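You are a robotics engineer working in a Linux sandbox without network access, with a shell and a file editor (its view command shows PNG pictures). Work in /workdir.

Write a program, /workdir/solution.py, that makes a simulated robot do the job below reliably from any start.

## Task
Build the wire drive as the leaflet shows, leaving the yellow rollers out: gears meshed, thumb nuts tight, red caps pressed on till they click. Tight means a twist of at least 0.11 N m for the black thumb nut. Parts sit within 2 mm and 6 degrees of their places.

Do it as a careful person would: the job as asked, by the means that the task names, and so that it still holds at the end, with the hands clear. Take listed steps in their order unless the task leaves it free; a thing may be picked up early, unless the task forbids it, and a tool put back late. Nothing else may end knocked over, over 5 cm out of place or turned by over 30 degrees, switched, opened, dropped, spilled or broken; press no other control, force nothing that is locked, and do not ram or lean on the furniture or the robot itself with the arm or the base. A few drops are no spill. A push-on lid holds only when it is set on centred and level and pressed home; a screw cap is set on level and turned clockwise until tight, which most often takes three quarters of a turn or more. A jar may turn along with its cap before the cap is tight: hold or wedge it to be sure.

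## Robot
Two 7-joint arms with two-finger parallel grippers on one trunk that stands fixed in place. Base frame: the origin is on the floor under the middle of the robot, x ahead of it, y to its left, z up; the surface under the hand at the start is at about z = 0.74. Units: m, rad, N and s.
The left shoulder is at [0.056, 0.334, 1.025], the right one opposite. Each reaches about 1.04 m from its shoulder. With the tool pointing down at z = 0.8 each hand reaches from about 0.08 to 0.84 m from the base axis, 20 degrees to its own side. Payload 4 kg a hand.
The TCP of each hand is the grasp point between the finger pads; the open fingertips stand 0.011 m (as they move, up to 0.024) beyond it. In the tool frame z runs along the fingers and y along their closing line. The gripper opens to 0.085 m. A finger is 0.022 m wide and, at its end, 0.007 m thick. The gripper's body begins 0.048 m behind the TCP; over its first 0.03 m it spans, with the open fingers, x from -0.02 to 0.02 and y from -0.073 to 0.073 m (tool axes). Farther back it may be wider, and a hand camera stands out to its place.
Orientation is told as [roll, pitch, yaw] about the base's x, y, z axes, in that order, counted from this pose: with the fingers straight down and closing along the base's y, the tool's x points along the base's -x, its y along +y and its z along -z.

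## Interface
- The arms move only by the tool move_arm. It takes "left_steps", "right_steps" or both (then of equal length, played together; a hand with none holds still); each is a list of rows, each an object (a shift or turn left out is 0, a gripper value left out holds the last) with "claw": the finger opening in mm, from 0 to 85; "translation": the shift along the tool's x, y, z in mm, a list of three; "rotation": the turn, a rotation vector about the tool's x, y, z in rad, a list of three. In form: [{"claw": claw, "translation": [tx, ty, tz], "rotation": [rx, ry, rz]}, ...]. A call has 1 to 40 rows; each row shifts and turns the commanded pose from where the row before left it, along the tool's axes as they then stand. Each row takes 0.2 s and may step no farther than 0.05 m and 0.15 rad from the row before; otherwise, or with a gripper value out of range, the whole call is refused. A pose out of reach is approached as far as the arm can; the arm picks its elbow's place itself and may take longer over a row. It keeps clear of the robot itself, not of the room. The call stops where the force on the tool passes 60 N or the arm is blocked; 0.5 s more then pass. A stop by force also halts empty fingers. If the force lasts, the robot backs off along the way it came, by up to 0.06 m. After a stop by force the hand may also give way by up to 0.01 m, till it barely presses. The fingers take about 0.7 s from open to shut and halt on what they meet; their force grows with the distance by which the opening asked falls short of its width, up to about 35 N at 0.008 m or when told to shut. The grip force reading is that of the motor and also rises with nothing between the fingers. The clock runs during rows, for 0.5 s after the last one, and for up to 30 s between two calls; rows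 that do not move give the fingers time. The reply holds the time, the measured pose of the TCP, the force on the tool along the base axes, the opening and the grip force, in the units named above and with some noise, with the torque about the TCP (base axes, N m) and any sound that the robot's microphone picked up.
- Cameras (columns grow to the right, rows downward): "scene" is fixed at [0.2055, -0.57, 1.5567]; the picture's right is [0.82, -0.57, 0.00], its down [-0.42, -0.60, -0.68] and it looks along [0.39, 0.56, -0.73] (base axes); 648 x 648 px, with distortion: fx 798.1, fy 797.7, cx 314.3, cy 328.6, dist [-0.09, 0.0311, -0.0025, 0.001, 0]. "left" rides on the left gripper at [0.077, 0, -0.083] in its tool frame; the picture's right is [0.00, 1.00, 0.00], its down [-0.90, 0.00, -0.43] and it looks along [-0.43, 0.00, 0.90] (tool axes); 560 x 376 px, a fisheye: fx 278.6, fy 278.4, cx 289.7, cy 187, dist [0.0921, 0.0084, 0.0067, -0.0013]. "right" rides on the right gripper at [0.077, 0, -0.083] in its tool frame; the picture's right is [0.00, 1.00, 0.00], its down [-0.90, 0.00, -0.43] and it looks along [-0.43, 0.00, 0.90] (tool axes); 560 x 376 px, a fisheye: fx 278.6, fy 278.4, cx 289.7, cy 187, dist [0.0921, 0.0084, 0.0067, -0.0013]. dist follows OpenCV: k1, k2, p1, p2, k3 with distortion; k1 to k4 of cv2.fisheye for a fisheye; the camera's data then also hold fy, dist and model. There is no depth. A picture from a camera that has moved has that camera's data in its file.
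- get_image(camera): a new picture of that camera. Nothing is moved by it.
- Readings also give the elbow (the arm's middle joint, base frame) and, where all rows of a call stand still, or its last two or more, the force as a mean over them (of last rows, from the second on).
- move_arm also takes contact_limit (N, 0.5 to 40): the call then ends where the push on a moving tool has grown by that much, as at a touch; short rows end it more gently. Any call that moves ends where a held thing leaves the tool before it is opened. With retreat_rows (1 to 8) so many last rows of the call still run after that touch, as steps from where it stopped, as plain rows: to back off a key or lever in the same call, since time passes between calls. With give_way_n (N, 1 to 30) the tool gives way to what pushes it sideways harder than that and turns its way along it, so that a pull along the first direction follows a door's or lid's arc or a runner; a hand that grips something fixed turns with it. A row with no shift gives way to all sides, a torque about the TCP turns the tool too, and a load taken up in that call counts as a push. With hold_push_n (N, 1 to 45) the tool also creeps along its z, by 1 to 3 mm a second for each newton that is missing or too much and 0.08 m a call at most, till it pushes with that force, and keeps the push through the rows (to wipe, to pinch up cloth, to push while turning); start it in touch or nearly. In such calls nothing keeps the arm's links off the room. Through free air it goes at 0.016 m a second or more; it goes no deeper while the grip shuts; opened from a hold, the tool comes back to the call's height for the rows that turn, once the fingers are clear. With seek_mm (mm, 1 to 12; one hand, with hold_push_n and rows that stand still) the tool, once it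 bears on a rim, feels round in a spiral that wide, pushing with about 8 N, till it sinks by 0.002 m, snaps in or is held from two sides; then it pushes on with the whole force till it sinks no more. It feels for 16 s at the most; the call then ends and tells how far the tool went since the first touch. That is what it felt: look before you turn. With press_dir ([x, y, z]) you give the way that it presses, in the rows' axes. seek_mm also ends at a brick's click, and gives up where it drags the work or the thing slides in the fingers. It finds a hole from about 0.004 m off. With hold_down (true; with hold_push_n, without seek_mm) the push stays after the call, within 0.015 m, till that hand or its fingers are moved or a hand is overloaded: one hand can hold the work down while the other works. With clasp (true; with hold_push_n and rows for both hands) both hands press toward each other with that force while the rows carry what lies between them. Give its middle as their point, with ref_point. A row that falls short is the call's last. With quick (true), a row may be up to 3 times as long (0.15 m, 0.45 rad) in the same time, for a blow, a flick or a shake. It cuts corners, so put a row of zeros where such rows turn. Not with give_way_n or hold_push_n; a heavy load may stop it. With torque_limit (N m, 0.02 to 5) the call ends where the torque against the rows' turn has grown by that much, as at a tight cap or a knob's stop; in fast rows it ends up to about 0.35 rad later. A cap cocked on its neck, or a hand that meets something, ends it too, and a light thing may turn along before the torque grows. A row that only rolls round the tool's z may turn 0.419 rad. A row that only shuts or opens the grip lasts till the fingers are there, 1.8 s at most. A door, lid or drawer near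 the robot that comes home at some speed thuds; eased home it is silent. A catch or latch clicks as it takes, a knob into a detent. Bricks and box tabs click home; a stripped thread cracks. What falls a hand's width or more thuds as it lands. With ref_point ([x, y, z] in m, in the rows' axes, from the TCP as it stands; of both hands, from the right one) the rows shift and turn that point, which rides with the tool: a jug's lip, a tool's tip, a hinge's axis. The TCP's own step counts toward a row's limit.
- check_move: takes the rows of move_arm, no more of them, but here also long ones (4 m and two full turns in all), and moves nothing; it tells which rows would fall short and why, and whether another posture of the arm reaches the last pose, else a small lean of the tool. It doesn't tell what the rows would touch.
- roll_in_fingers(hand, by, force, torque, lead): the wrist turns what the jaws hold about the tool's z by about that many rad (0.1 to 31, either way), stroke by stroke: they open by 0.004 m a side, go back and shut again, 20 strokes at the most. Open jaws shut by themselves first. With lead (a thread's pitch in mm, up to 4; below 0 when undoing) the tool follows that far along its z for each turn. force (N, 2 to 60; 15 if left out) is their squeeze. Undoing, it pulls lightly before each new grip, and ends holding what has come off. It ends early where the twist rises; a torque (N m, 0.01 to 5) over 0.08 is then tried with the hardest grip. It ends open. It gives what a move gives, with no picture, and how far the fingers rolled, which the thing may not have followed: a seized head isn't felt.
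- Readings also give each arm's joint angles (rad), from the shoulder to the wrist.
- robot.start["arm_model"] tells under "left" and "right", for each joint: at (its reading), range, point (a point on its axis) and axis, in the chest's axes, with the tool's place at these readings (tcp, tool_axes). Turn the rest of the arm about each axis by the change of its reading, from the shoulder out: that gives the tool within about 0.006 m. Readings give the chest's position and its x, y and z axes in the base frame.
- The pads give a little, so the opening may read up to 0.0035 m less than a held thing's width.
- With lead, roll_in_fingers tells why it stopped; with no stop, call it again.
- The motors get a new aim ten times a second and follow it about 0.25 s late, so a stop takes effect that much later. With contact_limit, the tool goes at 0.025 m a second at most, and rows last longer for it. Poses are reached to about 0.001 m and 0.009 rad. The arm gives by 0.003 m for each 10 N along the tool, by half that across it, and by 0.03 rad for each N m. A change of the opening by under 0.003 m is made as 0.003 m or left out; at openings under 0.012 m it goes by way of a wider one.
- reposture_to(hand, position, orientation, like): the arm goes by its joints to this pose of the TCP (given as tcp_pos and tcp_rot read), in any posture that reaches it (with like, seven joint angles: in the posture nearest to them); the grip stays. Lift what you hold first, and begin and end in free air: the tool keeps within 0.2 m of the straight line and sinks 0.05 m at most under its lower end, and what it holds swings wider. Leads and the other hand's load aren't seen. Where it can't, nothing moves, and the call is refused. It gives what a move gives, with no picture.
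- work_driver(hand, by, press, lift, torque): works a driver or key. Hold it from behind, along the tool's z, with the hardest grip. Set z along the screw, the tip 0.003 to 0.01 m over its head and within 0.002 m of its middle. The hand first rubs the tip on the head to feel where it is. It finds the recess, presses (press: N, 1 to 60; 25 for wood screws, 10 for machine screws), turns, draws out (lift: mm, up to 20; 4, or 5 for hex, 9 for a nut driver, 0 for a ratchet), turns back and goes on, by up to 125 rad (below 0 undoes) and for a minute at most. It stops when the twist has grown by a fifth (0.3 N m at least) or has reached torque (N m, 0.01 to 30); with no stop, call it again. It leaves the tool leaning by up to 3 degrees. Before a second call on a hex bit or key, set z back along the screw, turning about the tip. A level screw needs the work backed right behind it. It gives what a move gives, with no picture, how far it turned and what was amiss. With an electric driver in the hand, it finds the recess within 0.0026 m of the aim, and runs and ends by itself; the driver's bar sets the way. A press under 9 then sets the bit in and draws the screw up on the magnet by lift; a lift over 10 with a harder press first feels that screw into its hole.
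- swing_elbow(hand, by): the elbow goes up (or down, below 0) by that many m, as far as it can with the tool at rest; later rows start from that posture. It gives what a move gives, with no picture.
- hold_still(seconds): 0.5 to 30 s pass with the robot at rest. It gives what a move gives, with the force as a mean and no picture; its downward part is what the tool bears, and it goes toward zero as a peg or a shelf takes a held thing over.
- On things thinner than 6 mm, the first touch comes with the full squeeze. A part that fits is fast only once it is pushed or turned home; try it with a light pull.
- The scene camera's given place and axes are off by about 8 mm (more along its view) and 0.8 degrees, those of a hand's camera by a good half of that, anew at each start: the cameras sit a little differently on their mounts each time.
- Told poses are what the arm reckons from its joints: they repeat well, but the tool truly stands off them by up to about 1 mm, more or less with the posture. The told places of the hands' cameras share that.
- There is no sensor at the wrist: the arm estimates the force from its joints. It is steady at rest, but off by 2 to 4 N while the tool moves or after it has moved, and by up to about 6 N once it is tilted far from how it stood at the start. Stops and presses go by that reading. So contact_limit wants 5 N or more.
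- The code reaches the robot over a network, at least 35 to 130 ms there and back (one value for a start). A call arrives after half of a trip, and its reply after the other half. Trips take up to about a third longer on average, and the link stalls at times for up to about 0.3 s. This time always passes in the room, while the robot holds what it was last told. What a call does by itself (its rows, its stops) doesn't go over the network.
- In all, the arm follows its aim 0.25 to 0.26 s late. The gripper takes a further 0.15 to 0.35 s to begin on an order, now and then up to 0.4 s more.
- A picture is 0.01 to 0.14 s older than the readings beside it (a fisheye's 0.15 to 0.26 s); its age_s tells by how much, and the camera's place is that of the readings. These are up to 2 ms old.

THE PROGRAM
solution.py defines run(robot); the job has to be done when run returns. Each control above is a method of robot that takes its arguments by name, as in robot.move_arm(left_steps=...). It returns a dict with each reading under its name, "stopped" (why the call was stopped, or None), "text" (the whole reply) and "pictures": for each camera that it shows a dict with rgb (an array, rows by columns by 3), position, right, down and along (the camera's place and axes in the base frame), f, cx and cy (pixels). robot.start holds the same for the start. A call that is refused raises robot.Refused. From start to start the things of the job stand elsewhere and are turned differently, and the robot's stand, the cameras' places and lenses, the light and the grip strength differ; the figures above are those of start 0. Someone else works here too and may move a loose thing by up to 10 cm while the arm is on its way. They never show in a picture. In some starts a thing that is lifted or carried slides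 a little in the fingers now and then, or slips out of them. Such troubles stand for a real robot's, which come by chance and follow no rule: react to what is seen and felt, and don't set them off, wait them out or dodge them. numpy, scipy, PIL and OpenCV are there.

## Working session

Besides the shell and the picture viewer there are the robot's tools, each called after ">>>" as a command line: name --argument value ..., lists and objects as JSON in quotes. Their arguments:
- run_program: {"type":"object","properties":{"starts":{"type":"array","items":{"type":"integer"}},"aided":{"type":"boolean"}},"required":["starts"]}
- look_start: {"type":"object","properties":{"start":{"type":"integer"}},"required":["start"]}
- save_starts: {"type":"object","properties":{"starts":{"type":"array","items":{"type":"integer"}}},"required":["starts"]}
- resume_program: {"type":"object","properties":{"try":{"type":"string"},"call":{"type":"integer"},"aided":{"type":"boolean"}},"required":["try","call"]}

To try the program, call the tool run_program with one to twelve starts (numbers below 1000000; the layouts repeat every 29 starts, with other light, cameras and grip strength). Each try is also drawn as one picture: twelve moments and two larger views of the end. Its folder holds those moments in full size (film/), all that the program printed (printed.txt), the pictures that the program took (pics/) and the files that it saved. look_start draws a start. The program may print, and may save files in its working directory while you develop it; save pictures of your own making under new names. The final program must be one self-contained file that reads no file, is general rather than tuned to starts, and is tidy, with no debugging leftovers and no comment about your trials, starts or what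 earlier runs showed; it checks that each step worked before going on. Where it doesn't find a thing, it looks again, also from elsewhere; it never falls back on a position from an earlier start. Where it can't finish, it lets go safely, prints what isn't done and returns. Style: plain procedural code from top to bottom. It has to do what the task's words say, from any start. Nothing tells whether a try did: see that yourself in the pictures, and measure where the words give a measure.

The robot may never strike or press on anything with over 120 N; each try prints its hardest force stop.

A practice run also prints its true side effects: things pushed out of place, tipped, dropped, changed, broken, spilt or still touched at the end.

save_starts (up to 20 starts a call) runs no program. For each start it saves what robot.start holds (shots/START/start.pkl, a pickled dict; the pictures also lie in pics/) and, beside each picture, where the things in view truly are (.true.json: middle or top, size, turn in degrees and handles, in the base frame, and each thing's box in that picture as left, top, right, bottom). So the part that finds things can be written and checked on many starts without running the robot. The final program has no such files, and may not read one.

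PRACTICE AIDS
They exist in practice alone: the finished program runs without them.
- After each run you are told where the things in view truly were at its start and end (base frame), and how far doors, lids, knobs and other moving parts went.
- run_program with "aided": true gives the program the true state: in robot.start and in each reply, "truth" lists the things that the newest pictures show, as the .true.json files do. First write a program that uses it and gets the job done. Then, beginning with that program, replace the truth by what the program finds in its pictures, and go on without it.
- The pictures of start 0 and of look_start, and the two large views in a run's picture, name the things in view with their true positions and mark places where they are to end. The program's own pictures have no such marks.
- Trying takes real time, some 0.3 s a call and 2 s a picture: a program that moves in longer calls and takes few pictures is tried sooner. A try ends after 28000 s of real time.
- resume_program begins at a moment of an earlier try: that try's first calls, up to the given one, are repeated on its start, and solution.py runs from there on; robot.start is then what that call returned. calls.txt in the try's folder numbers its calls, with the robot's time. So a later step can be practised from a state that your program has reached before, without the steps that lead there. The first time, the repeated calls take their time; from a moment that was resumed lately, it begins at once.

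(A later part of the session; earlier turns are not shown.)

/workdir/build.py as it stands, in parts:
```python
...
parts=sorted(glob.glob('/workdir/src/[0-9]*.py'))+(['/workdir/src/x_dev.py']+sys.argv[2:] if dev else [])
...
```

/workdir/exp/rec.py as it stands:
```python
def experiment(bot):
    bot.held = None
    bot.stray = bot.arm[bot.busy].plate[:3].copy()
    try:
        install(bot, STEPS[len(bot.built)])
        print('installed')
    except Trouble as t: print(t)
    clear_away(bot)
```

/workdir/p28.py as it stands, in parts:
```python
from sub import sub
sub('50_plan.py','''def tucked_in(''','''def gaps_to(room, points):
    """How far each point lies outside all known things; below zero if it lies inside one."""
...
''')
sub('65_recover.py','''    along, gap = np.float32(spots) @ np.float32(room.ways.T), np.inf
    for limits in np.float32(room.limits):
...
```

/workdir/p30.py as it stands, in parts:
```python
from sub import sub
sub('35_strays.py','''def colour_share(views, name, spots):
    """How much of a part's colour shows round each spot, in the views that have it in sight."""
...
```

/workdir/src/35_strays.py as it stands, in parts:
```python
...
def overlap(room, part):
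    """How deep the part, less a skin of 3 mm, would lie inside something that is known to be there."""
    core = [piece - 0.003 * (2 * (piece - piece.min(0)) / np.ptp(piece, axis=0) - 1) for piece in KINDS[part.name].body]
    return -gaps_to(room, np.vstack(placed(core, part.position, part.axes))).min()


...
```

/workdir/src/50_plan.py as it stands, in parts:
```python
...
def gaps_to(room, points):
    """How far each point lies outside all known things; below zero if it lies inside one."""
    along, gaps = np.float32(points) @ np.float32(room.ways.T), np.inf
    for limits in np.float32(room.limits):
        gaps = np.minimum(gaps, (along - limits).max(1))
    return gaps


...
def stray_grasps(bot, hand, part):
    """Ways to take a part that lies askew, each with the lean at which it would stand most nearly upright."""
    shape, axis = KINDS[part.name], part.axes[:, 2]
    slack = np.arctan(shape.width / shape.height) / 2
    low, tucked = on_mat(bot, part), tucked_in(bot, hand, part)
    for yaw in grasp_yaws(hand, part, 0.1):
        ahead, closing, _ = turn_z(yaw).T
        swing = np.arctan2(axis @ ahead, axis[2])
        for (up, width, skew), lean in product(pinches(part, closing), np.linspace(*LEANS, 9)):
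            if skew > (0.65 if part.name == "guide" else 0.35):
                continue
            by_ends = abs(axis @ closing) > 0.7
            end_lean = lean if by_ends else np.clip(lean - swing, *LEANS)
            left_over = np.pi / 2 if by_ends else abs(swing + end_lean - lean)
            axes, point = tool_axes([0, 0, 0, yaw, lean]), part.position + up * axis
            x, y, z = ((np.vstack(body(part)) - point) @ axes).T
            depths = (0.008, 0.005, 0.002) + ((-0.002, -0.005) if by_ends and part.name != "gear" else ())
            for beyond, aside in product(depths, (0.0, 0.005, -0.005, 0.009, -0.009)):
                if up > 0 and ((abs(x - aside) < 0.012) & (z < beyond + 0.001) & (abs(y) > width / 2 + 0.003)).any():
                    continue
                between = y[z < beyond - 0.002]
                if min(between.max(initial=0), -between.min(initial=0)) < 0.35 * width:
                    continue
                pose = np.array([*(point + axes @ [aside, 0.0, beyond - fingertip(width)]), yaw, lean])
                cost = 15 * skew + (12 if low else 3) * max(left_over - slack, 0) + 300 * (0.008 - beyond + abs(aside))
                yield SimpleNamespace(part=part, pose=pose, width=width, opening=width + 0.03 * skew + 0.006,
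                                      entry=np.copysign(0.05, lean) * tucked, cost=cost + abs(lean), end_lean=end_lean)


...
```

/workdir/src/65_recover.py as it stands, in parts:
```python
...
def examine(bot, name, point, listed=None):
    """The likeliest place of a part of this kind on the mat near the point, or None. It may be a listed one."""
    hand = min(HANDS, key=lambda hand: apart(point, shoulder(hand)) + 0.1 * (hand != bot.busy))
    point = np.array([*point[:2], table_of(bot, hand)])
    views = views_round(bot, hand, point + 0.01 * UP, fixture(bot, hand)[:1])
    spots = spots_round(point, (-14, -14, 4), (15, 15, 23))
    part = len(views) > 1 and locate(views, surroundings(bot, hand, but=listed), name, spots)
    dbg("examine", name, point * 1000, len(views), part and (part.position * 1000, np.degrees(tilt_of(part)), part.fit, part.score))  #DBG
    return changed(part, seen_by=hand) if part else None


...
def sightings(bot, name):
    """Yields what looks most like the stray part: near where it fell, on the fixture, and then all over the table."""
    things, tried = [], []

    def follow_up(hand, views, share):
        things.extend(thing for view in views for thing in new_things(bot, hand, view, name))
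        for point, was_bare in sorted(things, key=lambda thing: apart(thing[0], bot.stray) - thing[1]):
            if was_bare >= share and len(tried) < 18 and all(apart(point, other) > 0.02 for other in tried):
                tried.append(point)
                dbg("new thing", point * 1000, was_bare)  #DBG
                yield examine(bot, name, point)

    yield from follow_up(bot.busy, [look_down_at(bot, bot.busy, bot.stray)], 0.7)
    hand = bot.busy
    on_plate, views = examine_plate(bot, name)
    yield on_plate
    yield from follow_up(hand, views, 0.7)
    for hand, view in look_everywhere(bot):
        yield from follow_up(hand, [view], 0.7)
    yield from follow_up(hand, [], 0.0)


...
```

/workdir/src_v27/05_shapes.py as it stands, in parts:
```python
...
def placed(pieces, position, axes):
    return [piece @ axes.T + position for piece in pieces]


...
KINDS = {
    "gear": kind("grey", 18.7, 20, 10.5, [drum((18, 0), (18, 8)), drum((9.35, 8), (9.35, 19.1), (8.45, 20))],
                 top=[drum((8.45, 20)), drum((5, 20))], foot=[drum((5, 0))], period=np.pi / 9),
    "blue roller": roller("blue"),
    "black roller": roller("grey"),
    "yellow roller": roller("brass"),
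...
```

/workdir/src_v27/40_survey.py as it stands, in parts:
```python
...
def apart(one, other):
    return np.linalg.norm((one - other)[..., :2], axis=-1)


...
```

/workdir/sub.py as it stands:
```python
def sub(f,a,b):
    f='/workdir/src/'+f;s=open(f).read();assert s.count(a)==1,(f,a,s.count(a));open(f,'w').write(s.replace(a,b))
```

```bash
cd /workdir && export OMP_NUM_THREADS=1 OPENBLAS_NUM_THREADS=1; (N=nut timeout 280 python3 t_pl.py plate 033_start114 033_start118; N=cap timeout 100 python3 t_pl.py plate 033_start113;  N=guide S=2 timeout 180 python3 t_pl.py plate 033_start116 ) > pl3.txt 2>&1; cat pl3.txt
```

```text
13
033_start114 plate thumb nut 123 old 1.17 new 1.17 off 0.9 at [  2. -23.  32.] tilt 89 12s
033_start118 plate thumb nut 153 old 0.79 new 0.63 off 28.8 at [-13.   1.  30.] tilt 164 11s
033_start118 plate thumb nut 267 old 0.83 new 0.63 off 37.7 at [-19.  -8.  30.] tilt 93 11s
033_start118 plate thumb nut 386 old 0.87 new 0.51 off 86.6 at [-41. -44.  -4.] tilt 18 11s
033_start118 plate thumb nut 548 old 0.86 new 0.66 off 38.5 at [-19.  -9.  31.] tilt 92 12s
033_start118 plate thumb nut 622 old 0.83 new 0.54 off 24.7 at [-21.  30.  58.] tilt 11 13s
033_start118 plate thumb nut 746 old 0.81 new 0.64 off 38.3 at [-18.  -9.  31.] tilt 92 12s
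033_start118 plate thumb nut 860 old 0.85 new 0.57 off 88.1 at [-40. -47.  -4.] tilt 12 11s
033_start118 plate thumb nut 979 old 0.84 new 0.64 off 42.7 at [-25. -12.  38.] tilt 49 12s
033_start118 plate thumb nut 1108 old 0.88 new 0.67 off 37.2 at [-18.  -8.  31.] tilt 94 11s
033_start118 plate thumb nut 1217 old 0.90 new 0.68 off 37.4 at [-18.  -8.  31.] tilt 94 11s
033_start118 plate thumb nut 1336 old 0.79 new 0.56 off 24.6 at [-21.  30.  58.] tilt 9 12s
033_start118 plate thumb nut 1454 old 0.76 new 0.53 off 89.8 at [66. 15.  3.] tilt 66 10s
4
033_start113 plate cap 156 old 1.29 new 1.29 off 0.8 at [22. -1. 14.] tilt 125 5s
033_start113 plate cap 163 old 1.44 new 1.44 off 1.3 at [32.  0. 12.] tilt 83 5s
033_start113 plate cap 197 old 0.78 new 0.70 off 11.9 at [18. 28. 39.] tilt 10 5s
033_start113 plate cap 314 old 0.70 new 0.71 off 12.0 at [18. 28. 39.] tilt 169 5s
15
033_start116 plate guide 121 old 1.36 new 1.36 off 0.9 at [-20.   2.  15.] tilt 76 9s
033_start116 plate guide 135 old 1.27 new 1.27 off 0.5 at [-18.   2.  14.] tilt 78 10s
033_start116 plate guide 261 old 1.25 new 1.25 off 0.7 at [-18.   1.  15.] tilt 76 9s
033_start116 plate guide 275 old 1.48 new 1.48 off 1.1 at [-29.   4.  17.] tilt 89 9s
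033_start116 plate guide 289 old 1.34 new 1.34 off 1.1 at [-20.   2.  15.] tilt 79 9s
033_start116 plate guide 303 old 1.20 new 1.20 off 1.0 at [-18.  -2.  15.] tilt 103 9s
033_start116 plate guide 317 old 1.43 new 1.43 off 1.2 at [-31.   5.  17.] tilt 87 8s
033_start116 plate guide 331 old 1.31 new 1.31 off 1.1 at [-25.   3.  16.] tilt 77 9s
033_start116 plate guide 345 old 1.35 new 1.35 off 1.1 at [-31.  -0.  17.] tilt 90 9s
033_start116 plate guide 359 old 1.32 new 1.32 off 1.2 at [-27.  -1.  17.] tilt 77 9s
033_start116 plate guide 485 old 1.22 new 1.22 off 0.8 at [-18.   1.  15.] tilt 103 9s
033_start116 plate guide 499 old 1.18 new 1.18 off 1.4 at [-18.   0.  15.] tilt 74 9s
033_start116 plate guide 513 old 1.38 new 1.38 off 0.4 at [-32.  -3.  17.] tilt 90 7s
033_start116 plate guide 527 old 1.30 new 1.30 off 0.4 at [-21.  -1.  15.] tilt 77 9s
033_start116 plate guide 541 old 1.20 new 1.20 off 1.6 at [-19.   1.  15.] tilt 75 8s
```

```bash
cd /workdir && export OMP_NUM_THREADS=1 OPENBLAS_NUM_THREADS=1; (N=nut S=4 timeout 250 python3 t_pl.py mat 033_start118; N=cap timeout 100 python3 t_pl.py mat 033_start113 033_start114;  N=gear S=2 timeout 200 python3 t_pl.py mat 033_start109 033_start115 033_start116 ) > pl4.txt 2>&1; grep -v None pl4.txt | cut -c5-
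```

```text
start118 mat thumb nut 189 old 0.55 new 0.53 off 327.7 at [-337.   10.  -40.] tilt 5 2s
start118 mat thumb nut 215 old 0.28 new 0.27 off 122.3 at [ 44. -43. -43.] tilt 78 1s
start118 mat thumb nut 235 old 0.29 new 0.29 off 116.4 at [ 61. -31. -26.] tilt 69 1s
start118 mat thumb nut 255 old 0.43 new 0.43 off 351.1 at [ 338. -107.  -22.] tilt 85 1s
start118 mat thumb nut 324 old 0.23 new 0.16 off 120.7 at [ 40. -47. -39.] tilt 29 2s
start118 mat thumb nut 344 old 0.17 new 0.11 off 89.2 at [ 50.  32. -23.] tilt 33 1s
start118 mat thumb nut 364 old 0.56 new 0.56 off 293.7 at [251. -77. -31.] tilt 85 2s
start118 mat thumb nut 453 old 0.68 new 0.69 off 214.9 at [ -36. -463.  -44.] tilt 152 1s
start118 mat thumb nut 492 old 0.61 new 0.60 off 354.7 at [-341.  -98.  -42.] tilt 15 1s
start118 mat thumb nut 575 old 0.17 new 0.25 off 91.1 at [ 43.  44. -32.] tilt 57 1s
start118 mat thumb nut 669 old 0.36 new 0.32 off 111.1 at [ -1. -62. -28.] tilt 74 2s
start118 mat thumb nut 689 old 0.71 new 0.74 off 213.9 at [ -37. -462.  -44.] tilt 152 1s
start118 mat thumb nut 709 old 0.45 new 0.32 off 123.0 at [ 45. -43. -43.] tilt 28 1s
start118 mat thumb nut 729 old 0.45 new 0.44 off 390.6 at [  6. 411. -45.] tilt 100 2s
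start118 mat thumb nut 776 old 0.48 new 0.51 off 316.6 at [-328.   26.  -31.] tilt 36 2s
start118 mat thumb nut 818 old 0.56 new 0.54 off 286.8 at [252. -91. -32.] tilt 48 2s
start118 mat thumb nut 838 old 0.47 new 0.46 off 282.7 at [256.  56. -34.] tilt 69 2s
start118 mat thumb nut 927 old 0.59 new 0.61 off 329.4 at [-338.   -1.  -40.] tilt 11 1s
start118 mat thumb nut 947 old 0.50 new 0.49 off 290.8 at [254. -87. -37.] tilt 64 1s
start118 mat thumb nut 967 old 0.70 new 0.70 off 284.6 at [261.  24. -24.] tilt 91 1s
start118 mat thumb nut 1014 old 0.45 new 0.44 off 321.8 at [-333.   25.  -33.] tilt 8 1s
start118 mat thumb nut 1056 old 0.35 new 0.40 off 120.7 at [ 62. -36. -30.] tilt 30 1s
start118 mat thumb nut 1076 old 0.71 new 0.73 off 285.3 at [261.  25. -24.] tilt 75 1s
start118 mat thumb nut 1098 old 0.42 new 0.43 off 365.4 at [-331. -156.  -35.] tilt 52 1s
start118 mat thumb nut 1165 old 0.44 new 0.45 off 94.4 at [ 36.  39. -43.] tilt 30 2s
start118 mat thumb nut 1205 old 0.56 new 0.55 off 289.2 at [255. -90. -34.] tilt 47 1s
start118 mat thumb nut 1274 old 0.29 new 0.30 off 103.9 at [ 66.  36. -26.] tilt 47 1s
start118 mat thumb nut 1294 old 0.38 new 0.39 off 405.7 at [-137.  410.  -39.] tilt 71 1s
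start118 mat thumb nut 1314 old 0.75 new 0.73 off 284.4 at [261.  17. -24.] tilt 44 1s
start118 mat thumb nut 1342 old 0.35 new 0.36 off 115.9 at [ 14. -56. -38.] tilt 49 1s
start118 mat thumb nut 1381 old 0.41 new 0.38 off 318.1 at [-330.   25.  -30.] tilt 53 2s
start118 mat thumb nut 1403 old 0.63 new 0.63 off 215.2 at [ -38. -462.  -45.] tilt 151 1s
start118 mat thumb nut 1423 old 0.56 new 0.58 off 360.0 at [-339. -259.  -41.] tilt 40 1s
start118 mat thumb nut 1442 old 0.77 new 0.77 off 283.3 at [260.  24. -23.] tilt 88 1s
start118 mat thumb nut 1486 old 0.28 new 0.22 off 115.5 at [ 58. -33. -26.] tilt 65 2s
start118 mat thumb nut 1511 old 0.40 new 0.34 off 142.1 at [ 98.  -2. -42.] tilt 45 1s

start113 mat cap 170 old 1.93 new 1.94 off 1.1 at [-118.   -2.  -34.] tilt 83 1s
start113 mat cap 177 old 1.93 new 1.94 off 1.1 at [-114.   26.  -39.] tilt 3 1s
start113 mat cap 189 old 1.92 new 1.92 off 0.8 at [-118.   -3.  -39.] tilt 2 1s
start114 mat cap 148 old 1.99 new 1.99 off 0.5 at [  23. -188.  -40.] tilt 178 1s
start114 mat cap 155 old 1.86 new 1.86 off 1.0 at [-142.    1.  -34.] tilt 82 1s
start114 mat cap 162 old 1.92 new 1.92 off 0.7 at [-142.  -53.  -40.] tilt 2 1s

start109 mat gear 143 old 0.51 new 0.49 off 237.0 at [216. 150. -40.] tilt 63 2s
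start109 mat gear 153 old 0.67 new 0.68 off 199.1 at [210.  59. -36.] tilt 115 2s
start109 mat gear 163 old 0.67 new 0.66 off 208.2 at [215.  87. -28.] tilt 114 3s
start109 mat gear 173 old 0.01 new 0.01 off 75.1 at [ 35. -45. -41.] tilt 128 2s
start109 mat gear 183 old 0.84 new 0.85 off 434.2 at [ -44. -460.  -44.] tilt 1 2s
start109 mat gear 193 old 0.63 new 0.66 off 250.8 at [ 199. -151.  -24.] tilt 53 2s
start109 mat gear 203 old 0.41 new 0.40 off 268.9 at [ 195. -188.  -36.] tilt 108 2s
start109 mat gear 213 old 0.39 new 0.38 off 339.8 at [ 234. -252.  -42.] tilt 88 2s
start109 mat gear 222 old 0.35 new 0.38 off 339.4 at [-335.  139.  -40.] tilt 76 2s
start109 mat gear 257 old 1.77 new 1.77 off 0.8 at [-120.   12.  -36.] tilt 0 2s
start115 mat gear 43 old 1.26 new 1.26 off 1.0 at [168. 203. -35.] tilt 0 2s
start115 mat gear 62 old 1.64 new 1.65 off 1.2 at [-121.   -0.  -35.] tilt 0 2s
start116 mat gear 73 old 1.29 new 1.29 off 0.2 at [155.  -1. -33.] tilt 132 2s
```

```bash
cd /workdir && cat > p31.py <<'E'
from sub import sub
sub('35_strays.py','''    """How deep the part, less a skin of 3 mm, would lie inside something that is known to be there."""
    core = [piece - 0.003 * (2 * (piece - piece.min(0)) / np.ptp(piece, axis=0) - 1) for piece in KINDS[part.name].body]
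    return -gaps_to(room, np.vstack(placed(core, part.position, part.axes))).min()
''','''    """How deep the part, less a skin of 3 mm, would lie in the table or in a thing that is known to be there."""
    core = [piece - 0.003 * (2 * (piece - piece.min(0)) / np.ptp(piece, axis=0) - 1) for piece in KINDS[part.name].body]
    points = np.vstack(placed(core, part.position, part.axes))
    return max(-gaps_to(room, points).min(), room.table - points[:, 2].min())
''')
sub('65_recover.py','(15, 15, 23))','(15, 15, 28))')
sub('65_recover.py','''    """Yields what looks most like the stray part: near where it fell, on the fixture, and then all over the table."""''','''    """Yields what looks most like the stray part: near where it fell, on the fixture, all over, and on other parts."""''')
sub('65_recover.py','''    yield from follow_up(hand, [], 0.0)
''','''    for other in sorted(bot.parts, key=lambda other: apart(other.position, bot.stray)):
        yield examine(bot, name, other.position)
    yield from follow_up(hand, [], 0.0)
''')
E
python3 p31.py; grep -n "FORCED" runs/033_start118/dbg.txt | tail -2; grep -n -A3 "FORCED ('thumb" runs/033_start118/dbg.txt | cut -c1-150; python3 mkexp.py 033_start116 120 exp/rec.py
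```

```text
295: 845.4 FORCED ('guide', 0, 0, 8, 8) 107.253
376:1247.3 FORCED ('thumb nut', -18, -30, 20.8, 26.5) 69.377
376:1247.3 FORCED ('thumb nut', -18, -30, 20.8, 26.5) 69.377
377-1251.6    view 147 call 536 ['look_down_at', 'look_from'] [0.396, 0.873, -0.449, 0.991, 0.347, 1.344, 2.018]
378-1251.6 new thing [664.618  63.362 749.223] 1.000
379-1254.0    view 148 call 538 ['views_round', 'look_from'] [0.319, 0.688, -0.314, 1.595, 0.815, 0.545, 2.096]
1877 lines
```

>>> resume_program --try "033_start116" --call 405 --aided true

```text
start 116: the program ran to its end; ended at 1328 s after 207 calls; force stops 0; side effects: none; picture: runs/034_start116/film.png
truly, at the start (base frame, m): drive gear middle [0.686, 0.061, 0.75], turned -128.0 degrees; grooved blue roller middle [0.556, -0.17, 0.746], turned -15.0 degrees; drive gear middle [0.593, -0.091, 0.75], turned -74.0 degrees; grooved blue roller middle [0.622, -0.179, 0.746], turned 104.0 degrees; drive gear middle [0.578, 0.137, 0.75], turned 112.0 degrees; plain black roller middle [0.714, -0.274, 0.746], turned 148.0 degrees; drive gear middle [0.431, 0.276, 0.75], turned -129.0 degrees; plain black roller middle [0.368, -0.142, 0.746], turned 18.0 degrees; brass wire guide middle [0.648, 0.157, 0.754], turned -2.0 degrees; black thumb nut middle [0.643, 0.252, 0.753], turned 19.0 degrees; red axle cap middle [0.458, -0.132, 0.746], turned 65.0 degrees; black thumb nut middle [0.704, -0.02, 0.753], turned -7.0 degrees; red axle cap middle [0.422, -0.081, 0.746], turned -156.0 degrees; grooved yellow roller middle [0.543, -0.27, 0.746], turned -90.0 degrees; grooved yellow roller middle [0.475, -0.27, 0.746], turned -90.0 degrees; wire drive leaflet middle [0.856, -0.035, 0.873],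 turned -90.0 degrees
truly, at the end (base frame, m): drive gear middle [0.543, -0.04, 0.796], turned -143.0 degrees; grooved blue roller middle [0.507, 0.021, 0.8], turned 28.0 degrees; drive gear middle [0.543, 0.02, 0.796], turned 163.0 degrees; grooved blue roller middle [0.507, -0.041, 0.8], turned -176.0 degrees; drive gear middle [0.507, 0.02, 0.796], turned 127.0 degrees; plain black roller middle [0.543, -0.04, 0.8], turned -156.0 degrees; drive gear middle [0.507, -0.04, 0.796], turned 75.0 degrees; plain black roller middle [0.543, 0.02, 0.8], turned 41.0 degrees; brass wire guide middle [0.525, -0.01, 0.808], turned -90.0 degrees; black thumb nut middle [0.643, 0.252, 0.753], turned 19.0 degrees; red axle cap middle [0.458, -0.132, 0.746], turned 65.0 degrees; black thumb nut middle [0.73, 0.011, 0.753], turned -7.0 degrees; red axle cap middle [0.422, -0.081, 0.746], turned -156.0 degrees; silver nozzle middle [0.5, -0.58, 0.897], turned -90.0 degrees; burnt insulator middle [0.48, -0.47, 0.746], turned -90.0 degrees; grooved yellow roller middle [0.475, -0.27, 0.746], turned -90.0 degrees
installed
real 876 s, clock 1328, pictures 65
```

```bash
cd /workdir && grep -v " view " runs/034_start116/dbg.txt | cut -c1-200 | head -70
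```

```text
 803.6  pinion 0.050
 821.4 holes 0.030 0.097
 821.4 examine plate guide 5 (array([-19.616,   2.052,  15.36 ]), np.float64(76.8899529868576), np.float64(0.69433465085639), np.float32(0.31258643))
 821.4 RESCUE right [ 0.505 -0.01   0.831 -1.594  0.4  ] entry 0.000 end 0.400 width 0.028 free 6.000 cost 16.063
 854.6 hover [-0.015  0.051 -0.277] 0.816
 858.8 down err [ 0.053 -0.088  1.159]
 860.2 bad width 0.020
 861.3 held 0.042
 880.5 holes 0.062 0.139
 880.5 examine plate guide 5 (array([-17.891,   1.075,  15.119]), np.float64(74.65901536472018), np.float64(0.6231884057971014), np.float32(0.26340666))
 880.5 RESCUE left [0.51  0.001 0.824 1.351 0.4  ] entry 0.000 end 0.400 width 0.028 free 2.465 cost 17.345
 913.3 hover [ 0.156  0.248 -0.384] 0.796
 917.5 down err [-0.281  0.425  0.815]
 923.0 bad width 0.021
 925.0 held 0.044
 944.5 holes 0.019 None
 944.5 examine plate guide 5 (array([-18.091,  -1.262,  15.412]), np.float64(73.89156942259955), np.float64(0.621870882740448), np.float32(0.25845116))
 944.5 DRAG left [ 0.496 -0.011  0.834  0.414  0.   ] entry -0.020 free 6.000 cost -12.483
 976.6 drag touch -1.550 [-2.7, 4.3, 2.1]
 979.3 dragged [-16.633  -8.484  -1.95 ] [-1.1, 2.4, 4.7]
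 995.9 holes 0.080 0.152
 995.9 examine plate guide 5 (array([-27.021,  -3.865,  16.586]), np.float64(78.14114343717662), np.float64(0.6877470355731226), np.float32(0.30673054))
 995.9 RESCUE left [ 0.496 -0.005  0.831  1.857  0.6  ] entry 0.000 end 0.600 width 0.028 free 6.000 cost 15.386
1018.0 hover [ 0.29  -0.031  0.301] 0.796
1022.2 down err [-0.559  0.219 -0.016]
1023.4 bad width 0.020
1024.5 held 0.041
1044.9 holes 0.105 0.205
1044.9 examine plate guide 5 (array([-22.149,  -2.957,  15.694]), np.float64(78.0064580917114), np.float64(0.7101449275362319), np.float32(0.31263703))
1044.9 RESCUE right [ 0.502 -0.01   0.832 -1.327 -0.4  ] entry -0.000 end -0.400 width 0.028 free 6.000 cost 17.451
1079.0 hover [-0.096 -0.105 -0.261] 0.737
1083.2 down err [0.436 0.036 0.409]
1084.3 bad width 0.019
1085.5 held 0.040
1104.7 holes 0.061 0.122
1104.7 examine plate guide 5 (array([-18.89 ,  -2.272,  14.748]), np.float64(78.3093561156854), np.float64(0.6679841897233202), np.float32(0.29672694))
1104.7 DRAG right [ 0.496 -0.003  0.834 -2.612  0.   ] entry 0.020 free 6.000 cost -11.901
1134.7 drag touch -0.864 [-3.0, 0.1, 5.3]
1137.5 dragged [-15.388  -8.271  -1.764] [1.3, 1.6, 6.1]
1158.2 holes 0.035 0.394
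1158.2 examine plate guide 5 (array([-29.45 ,  -5.647,  17.399]), np.float64(90.0662625814641), np.float64(0.8101910828025478), np.float32(0.35228372))
1158.2 RESCUE left [ 0.496 -0.015  0.832  1.852  0.2  ] entry 0.000 end 0.200 width 0.028 free 6.000 cost 13.122
1188.8 hover [ 0.237 -0.052 -0.293] 0.697
1193.0 down err [-0.941  0.119 -0.517]
1194.1 held 0.028
1197.2 set down [ 0.385 -0.007  0.774  0.4    0.2  ]
1204.4 set down gap 11.333
1206.3 set down gap -0.167
1210.6 new thing [387.086 -11.405 749.109] 1.000
1224.8 holes 0.231 0.362
1224.8 examine guide [387.086 -11.405 739.109] 5 (array([384.649,  -7.261, 745.145]), np.float64(89.6208323169084), np.float64(0.8257790368271954), np.float32(0.44679928))
1224.8 RESCUE right [ 0.382 -0.003  0.769 -1.09  -0.4  ] entry -0.000 end 1.000 width 0.020 free 6.000 cost 4.295
1248.5 hover [-0.189 -0.289  0.021] 0.875
1252.7 down err [ 0.613 -0.104  0.063]
1253.9 held 0.020
1255.6 set down [ 0.368 -0.028  0.764 -1.2    1.   ]
1263.3 set down gap 12.648
1265.3 set down gap -0.752
1271.0 new thing [360.628 -12.272 749.95 ] 1.000
1287.9 holes 0.013 None
1287.9 examine guide [360.628 -12.272 739.95 ] 5 (array([361.342, -10.546, 754.052]), np.float64(0.09084037420584128), np.float64(0.875), np.float32(0.4816092))
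1287.9 PICK guide right [ 0.361 -0.011  0.781  0.376  0.   ] direct True free 6.000 cost 0.173
1302.4 aim guide guide [361.821 -10.61  753.95 ] [ 0.48  -0.064 -0.102] yaw 0.361 fit 0.921 score 0.500 {guide: 8.171}
1306.0 down err [0.179 0.41  0.252]
1307.2 held 0.012 shift [-0.318  0.206  0.   ] twist -0.012 fit 0.868
1308.8 place ('guide', 0, 0, 8, 8) [ 0.525 -0.01   0.835 -1.569  0.   ] free 6.000 cost 0.177
1313.4 entry err [ 0.69  -0.157 30.601] [0.0, -0.005, -1.566]
1317.3 gap 0.001 [0.29  0.043] [0.5, -0.4, 5.8]
1321.2 inspect ('guide', 0, 0, 8, 8) [0.131 0.119 0.013] -0.014 0.836
```

```bash
cd /workdir && python3 - <<'E'
from sub import sub
sub('50_plan.py','between = y[z < beyond - 0.002]','between = y[z < beyond - 0.0035]')
E
sed -i 's/    bot.stray = bot.arm\[bot.busy\].plate\[:3\].copy()/    bot.stray = bot.arm[bot.busy].pose[:3].copy()/' exp/rec.py; python3 mkexp.py 033_start118 147 exp/rec.py; python3 lint.py; awk 'length>120' src/[0-9]*.py | grep -v DBG
```

```text
1877 lines
unused top set()
drum undefined {'at'}
move undefined {'claw', 'rest', 'pace'}
face_share shadows {'roller'}
drags shadows {'overlap'}
['    dbg("travel failed", pose, bot.arm[hand].pose, bot.read[hand + "_joint angles"], bot.read["stopped"])  #DBG', '        dbg("holes", top, foot)  #DBG', '        dbg("cal", hand, plate * 1000, (mount - arm.mount) * 1000, support)  #DBG', '    dbg("pinion", np.degrees(bot.pinion_tooth))  #DBG', '        dbg("blocked above")  #DBG', '        dbg("aim", name, part.name, seen.position * 1000, (seen.position - expected.position) * 1000, "yaw", turn_of(seen.axes), "fit", seen.fit, "score", seen.score, part.votes)  #DBG', '    dbg("down err", (measured(bot, hand)[0] - front[:3]) * 1000)  #DBG', '        dbg("blocked")  #DBG', '    dbg("bad width", bot.read[hand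 + "_grip_width"])  #DBG', '            dbg("stuck")  #DBG', '        dbg("replan", final and final.free, grasp.free, yaw - grasp.pose[3])  #DBG', '    dbg("held", bot.read[hand + "_grip_width"], "shift", (gripped.position - seen.position) * 1000, "twist", wrap(turn_of(gripped.axes) - turn_of(seen.axes)), "fit", gripped.fit)  #DBG', '    dbg("set down", pose)  #DBG', '        dbg("set down gap", (measured(bot, hand)[0][2] - pose[2]) * 1000)  #DBG', '    dbg("examine", name, point * 1000, len(views), part and (part.position * 1000, np.degrees(tilt_of(part)), part.fit, part.score))  #DBG', '    dbg("examine plate", name, len(views), part and ((part.position - plate[:3]) @ turn_z(plate[3]) * 1000, np.degrees(tilt_of(part)), part.fit, part.score))  #DBG', '                dbg("new thing", point * 1000, was_bare)  #DBG', '    dbg("DRAG", hand, drag.pose, "entry", drag.entry, "free", drag.free * 1000, "cost", drag.cost)  #DBG', '        dbg("drag touch", (measured(bot, hand)[0][2] - drag.pose[2]) * 1000, bot.read[hand + "_ft_force"])  #DBG', '        dbg("dragged", (measured(bot, hand)[0] - drag.pose[:3]) * 1000, bot.read[hand + "_ft_force"])  #DBG', '    dbg("RESCUE", hand, grasp.pose, "entry", grasp.entry, "end", grasp.end_lean, "width", grasp.width, "free", grasp.free * 1000, "cost", grasp.cost)  #DBG', '        dbg("hover", (part.position - grasp.part.position) * 1000, part.fit)  #DBG', '    dbg("held", bot.read[hand + "_grip_width"])  #DBG', '    dbg("entry err", (measured(bot, hand)[0] - pose[:3]) * 1000, bot.read[hand + "_tcp_rot"])  #DBG', '        dbg("gap", gap * 1000, (measured(bot, hand)[0] - pose[:3])[:2] * 1000, bot.read[hand + "_ft_force"])  #DBG', '            dbg("in fingers", (part.position - seat.position) * 1000, "tilt", np.degrees(tilt_of(part)), part.fit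, part.score)  #DBG', '        dbg("rolled", bot.read.get("fingers rolled"), bot.arm[hand].pose, (arm.pose[:3] - grip) * 1000, bot.read[hand + "_grip_width"])  #DBG', '    dbg("cap touch", (measured(bot, hand)[0][2] - top[2]) * 1000)  #DBG', '        dbg("press", force, (arm.pose - top)[:3] * 1000, bot.read[hand + "_ft_force"])  #DBG', '    dbg("inspect", step, off * 1000, wrap(turn_of(seen.axes) - twist), seen.fit)  #DBG', '    dbg("place", step, pose, "free", place.free * 1000, "cost", place.cost)  #DBG', '    dbg("PICK", name, grasp.hand, grasp.pose, "direct", grasp.direct, "free", grasp.free * 1000, "cost", grasp.cost)  #DBG', '    dev_start(bot)  #DBG', '        dev_parts(bot)  #DBG', '        look_from(bot, bot.busy, view_pose(bot.busy, bot.arm[bot.busy].plate[:3], 0.5, 0.0, 0.24))  #DBG', 'def dbg(*args):', "            if extra and name != 'get_image': dbg('   call', self.n, name, extra)", "                dbg('   view', len(_DEV.views) - 1, 'call', self.n, _DEV.views[-1]['by'][-2:], b.read[h + '_joint angles'])", 'def dev_start(bot):', "    _DEV.file = open('dbg.txt', 'w'); _DEV.bot = bot; bot.robot = _Proxy(bot.robot)", 'def dev_parts(bot):', "    for p in sorted(bot.parts, key=lambda p: p.name): dbg('part', p.name, p.position, p.clarity, p.votes)", '    dev_start(bot)', "    dbg(' pinion', np.degrees(bot.pinion_tooth))"]
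```

>>> resume_program --try "033_start118" --call 536 --aided true

```text
start 118: the program ran to its end; ended at 1761 s after 169 calls; force stops 0; side effects: none; picture: runs/035_start118/film.png
truly, at the start (base frame, m): drive gear middle [0.61, -0.193, 0.75], turned 107.0 degrees; grooved blue roller middle [0.754, -0.234, 0.746], turned 30.0 degrees; drive gear middle [0.367, 0.022, 0.75], turned -14.0 degrees; grooved blue roller middle [0.65, -0.112, 0.746], turned 105.0 degrees; drive gear middle [0.453, 0.308, 0.75], turned -1.0 degrees; plain black roller middle [0.44, -0.241, 0.746], turned 83.0 degrees; drive gear middle [0.724, 0.168, 0.75], turned 166.0 degrees; plain black roller middle [0.442, -0.156, 0.746], turned 142.0 degrees; brass wire guide middle [0.738, 0.113, 0.754], turned 79.0 degrees; black thumb nut middle [0.555, -0.182, 0.753], turned -156.0 degrees; red axle cap middle [0.477, -0.063, 0.746], turned 58.0 degrees; black thumb nut middle [0.636, 0.32, 0.753], turned -127.0 degrees; red axle cap middle [0.703, -0.003, 0.746], turned 163.0 degrees; grooved yellow roller middle [0.525, -0.27, 0.746], turned -90.0 degrees; grooved yellow roller middle [0.593, -0.27, 0.746], turned -90.0 degrees; copper contact tip middle [0.55, -0.58, 0.927], turned -90.0 degrees
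truly, at the end (base frame, m): drive gear middle [0.557, -0.04, 0.796], turned -129.0 degrees; grooved blue roller middle [0.557, -0.04, 0.8], turned -177.0 degrees; drive gear middle [0.593, 0.02, 0.796], turned -31.0 degrees; grooved blue roller middle [0.557, 0.02, 0.8], turned 130.0 degrees; drive gear middle [0.557, 0.02, 0.796], turned 4.0 degrees; plain black roller middle [0.594, 0.02, 0.8], turned 131.0 degrees; drive gear middle [0.593, -0.04, 0.796], turned 102.0 degrees; plain black roller middle [0.594, -0.04, 0.8], turned -100.0 degrees; brass wire guide middle [0.575, -0.009, 0.808], turned -90.0 degrees; black thumb nut middle [0.557, 0.02, 0.82], turned -138.0 degrees; red axle cap middle [0.477, -0.063, 0.746], turned 58.0 degrees; black thumb nut middle [0.557, -0.04, 0.82], turned -103.0 degrees; red axle cap middle [0.703, -0.003, 0.746], turned 163.0 degrees; silver nozzle middle [0.55, -0.58, 0.897], turned -90.0 degrees; burnt insulator middle [0.53, -0.47, 0.746], turned -90.0 degrees; grooved yellow roller middle [0.525, -0.27, 0.746], turned -90.0 degrees
installed
real 981 s, clock 1761, pictures 68
```

```bash
cd /workdir && grep -v " view " runs/035_start118/dbg.txt | cut -c1-170 | head -40
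```

```text
1251.7  pinion -0.005
1252.9 new thing [668.42   59.878 749.223] 1.000
1267.0 examine thumb nut [668.42   59.878 739.223] 5 None
1289.7 holes -0.016 None
1289.7 examine plate thumb nut 5 (array([-40.476, -47.068,  -3.999]), np.float64(9.705252090276037), np.float64(0.3940594059405941), np.float32(0.12565875))
1352.0 new thing [ 608.038 -302.099  750.213] 1.000
1366.3 examine thumb nut [ 608.038 -302.099  740.213] 5 None
1373.8 new thing [258.027  20.384 750.213] 0.929
1390.2 holes 0.051 None
1390.2 examine thumb nut [258.027  20.384 740.213] 5 (array([243.273,  16.447, 752.991]), np.float64(5.974126136768792), np.float64(0.272552783109405), np.float32(0.10674
1437.6 examine thumb nut [476.431 -61.956 739.223] 5 None
1459.9 examine thumb nut [701.431  -2.952 739.223] 5 None
1488.4 holes 0.026 0.807
1488.4 examine thumb nut [ 591.866 -269.589  740.213] 5 (array([ 594.03 , -265.806,  762.945]), np.float64(82.76727434782151), np.float64(0.6671232876712329), np.float32(
1488.4 RESCUE right [ 0.594 -0.266  0.779 -1.6    0.   ] entry 0.000 end 1.000 width 0.024 free 6.000 cost 0.787
1500.6 hover [ 0.157 -0.283 -0.035] 0.777
1504.9 down err [-0.487  0.29   0.647]
1506.1 held 0.024
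1510.0 set down [ 0.431  0.002  0.767 -1.6    1.   ]
1517.9 set down gap 10.705
1519.9 set down gap -1.095
1525.5 new thing [430.961   5.923 750.213] 1.000
1543.1 holes 0.003 None
1543.1 examine thumb nut [430.961   5.923 740.213] 5 (array([431.715,   7.382, 753.068]), np.float64(1.1741809756977666), np.float64(0.7961904761904762), np.float32(0.462
1543.1 PICK thumb nut right [ 0.432  0.007  0.781 -0.303  0.   ] direct True free 6.000 cost 0.030
1556.8 aim thumb nut thumb nut [431.529   7.52  753.213] [-0.186  0.138  0.145] yaw 0.008 fit 0.592 score 0.391 {thumb nut: 8.733}
1560.1 down err [-0.429  0.48  -0.056]
1561.3 held 0.024 shift [0.068 0.279 0.   ] twist 0.001 fit 0.571
1563.4 place ('thumb nut', -18, -30, 20.8, 26.5) [ 0.557 -0.039  0.854 -0.459  0.   ] free 6.000 cost 0.004
1565.8 entry err [-0.085 -0.205 29.699] [-0.004, 0.003, -0.459]
1569.9 gap 0.299 [-0.085 -0.305] [-0.4, -1.3, 5.8]
1569.9    call 160 roll_in_fingers {fingers rolled: 13.998, strokes: 5}
1620.7 rolled 13.998 [ 0.557 -0.039  0.852  1.25  -0.002] [0.005 0.03  1.244] 0.036
1620.7    call 161 roll_in_fingers {fingers rolled: 13.439, strokes: 5}
1681.2 rolled 13.439 [ 0.557 -0.039  0.851  0.37   0.004] [ 0.105  0.23  -0.656] 0.036
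1681.2    call 162 roll_in_fingers {stopped: the twist at the wrist rose to the torque asked for, fingers rolled: 10.105, strokes: 6}
1745.3 rolled 10.105 [ 0.557 -0.04   0.851 -2.672 -0.002] [ 0.005 -0.07  -0.356] 0.036
1747.9 inspect ('thumb nut', -18, -30, 20.8, 26.5) [ 0.545 -0.091  0.42 ] 0.009 0.922
```

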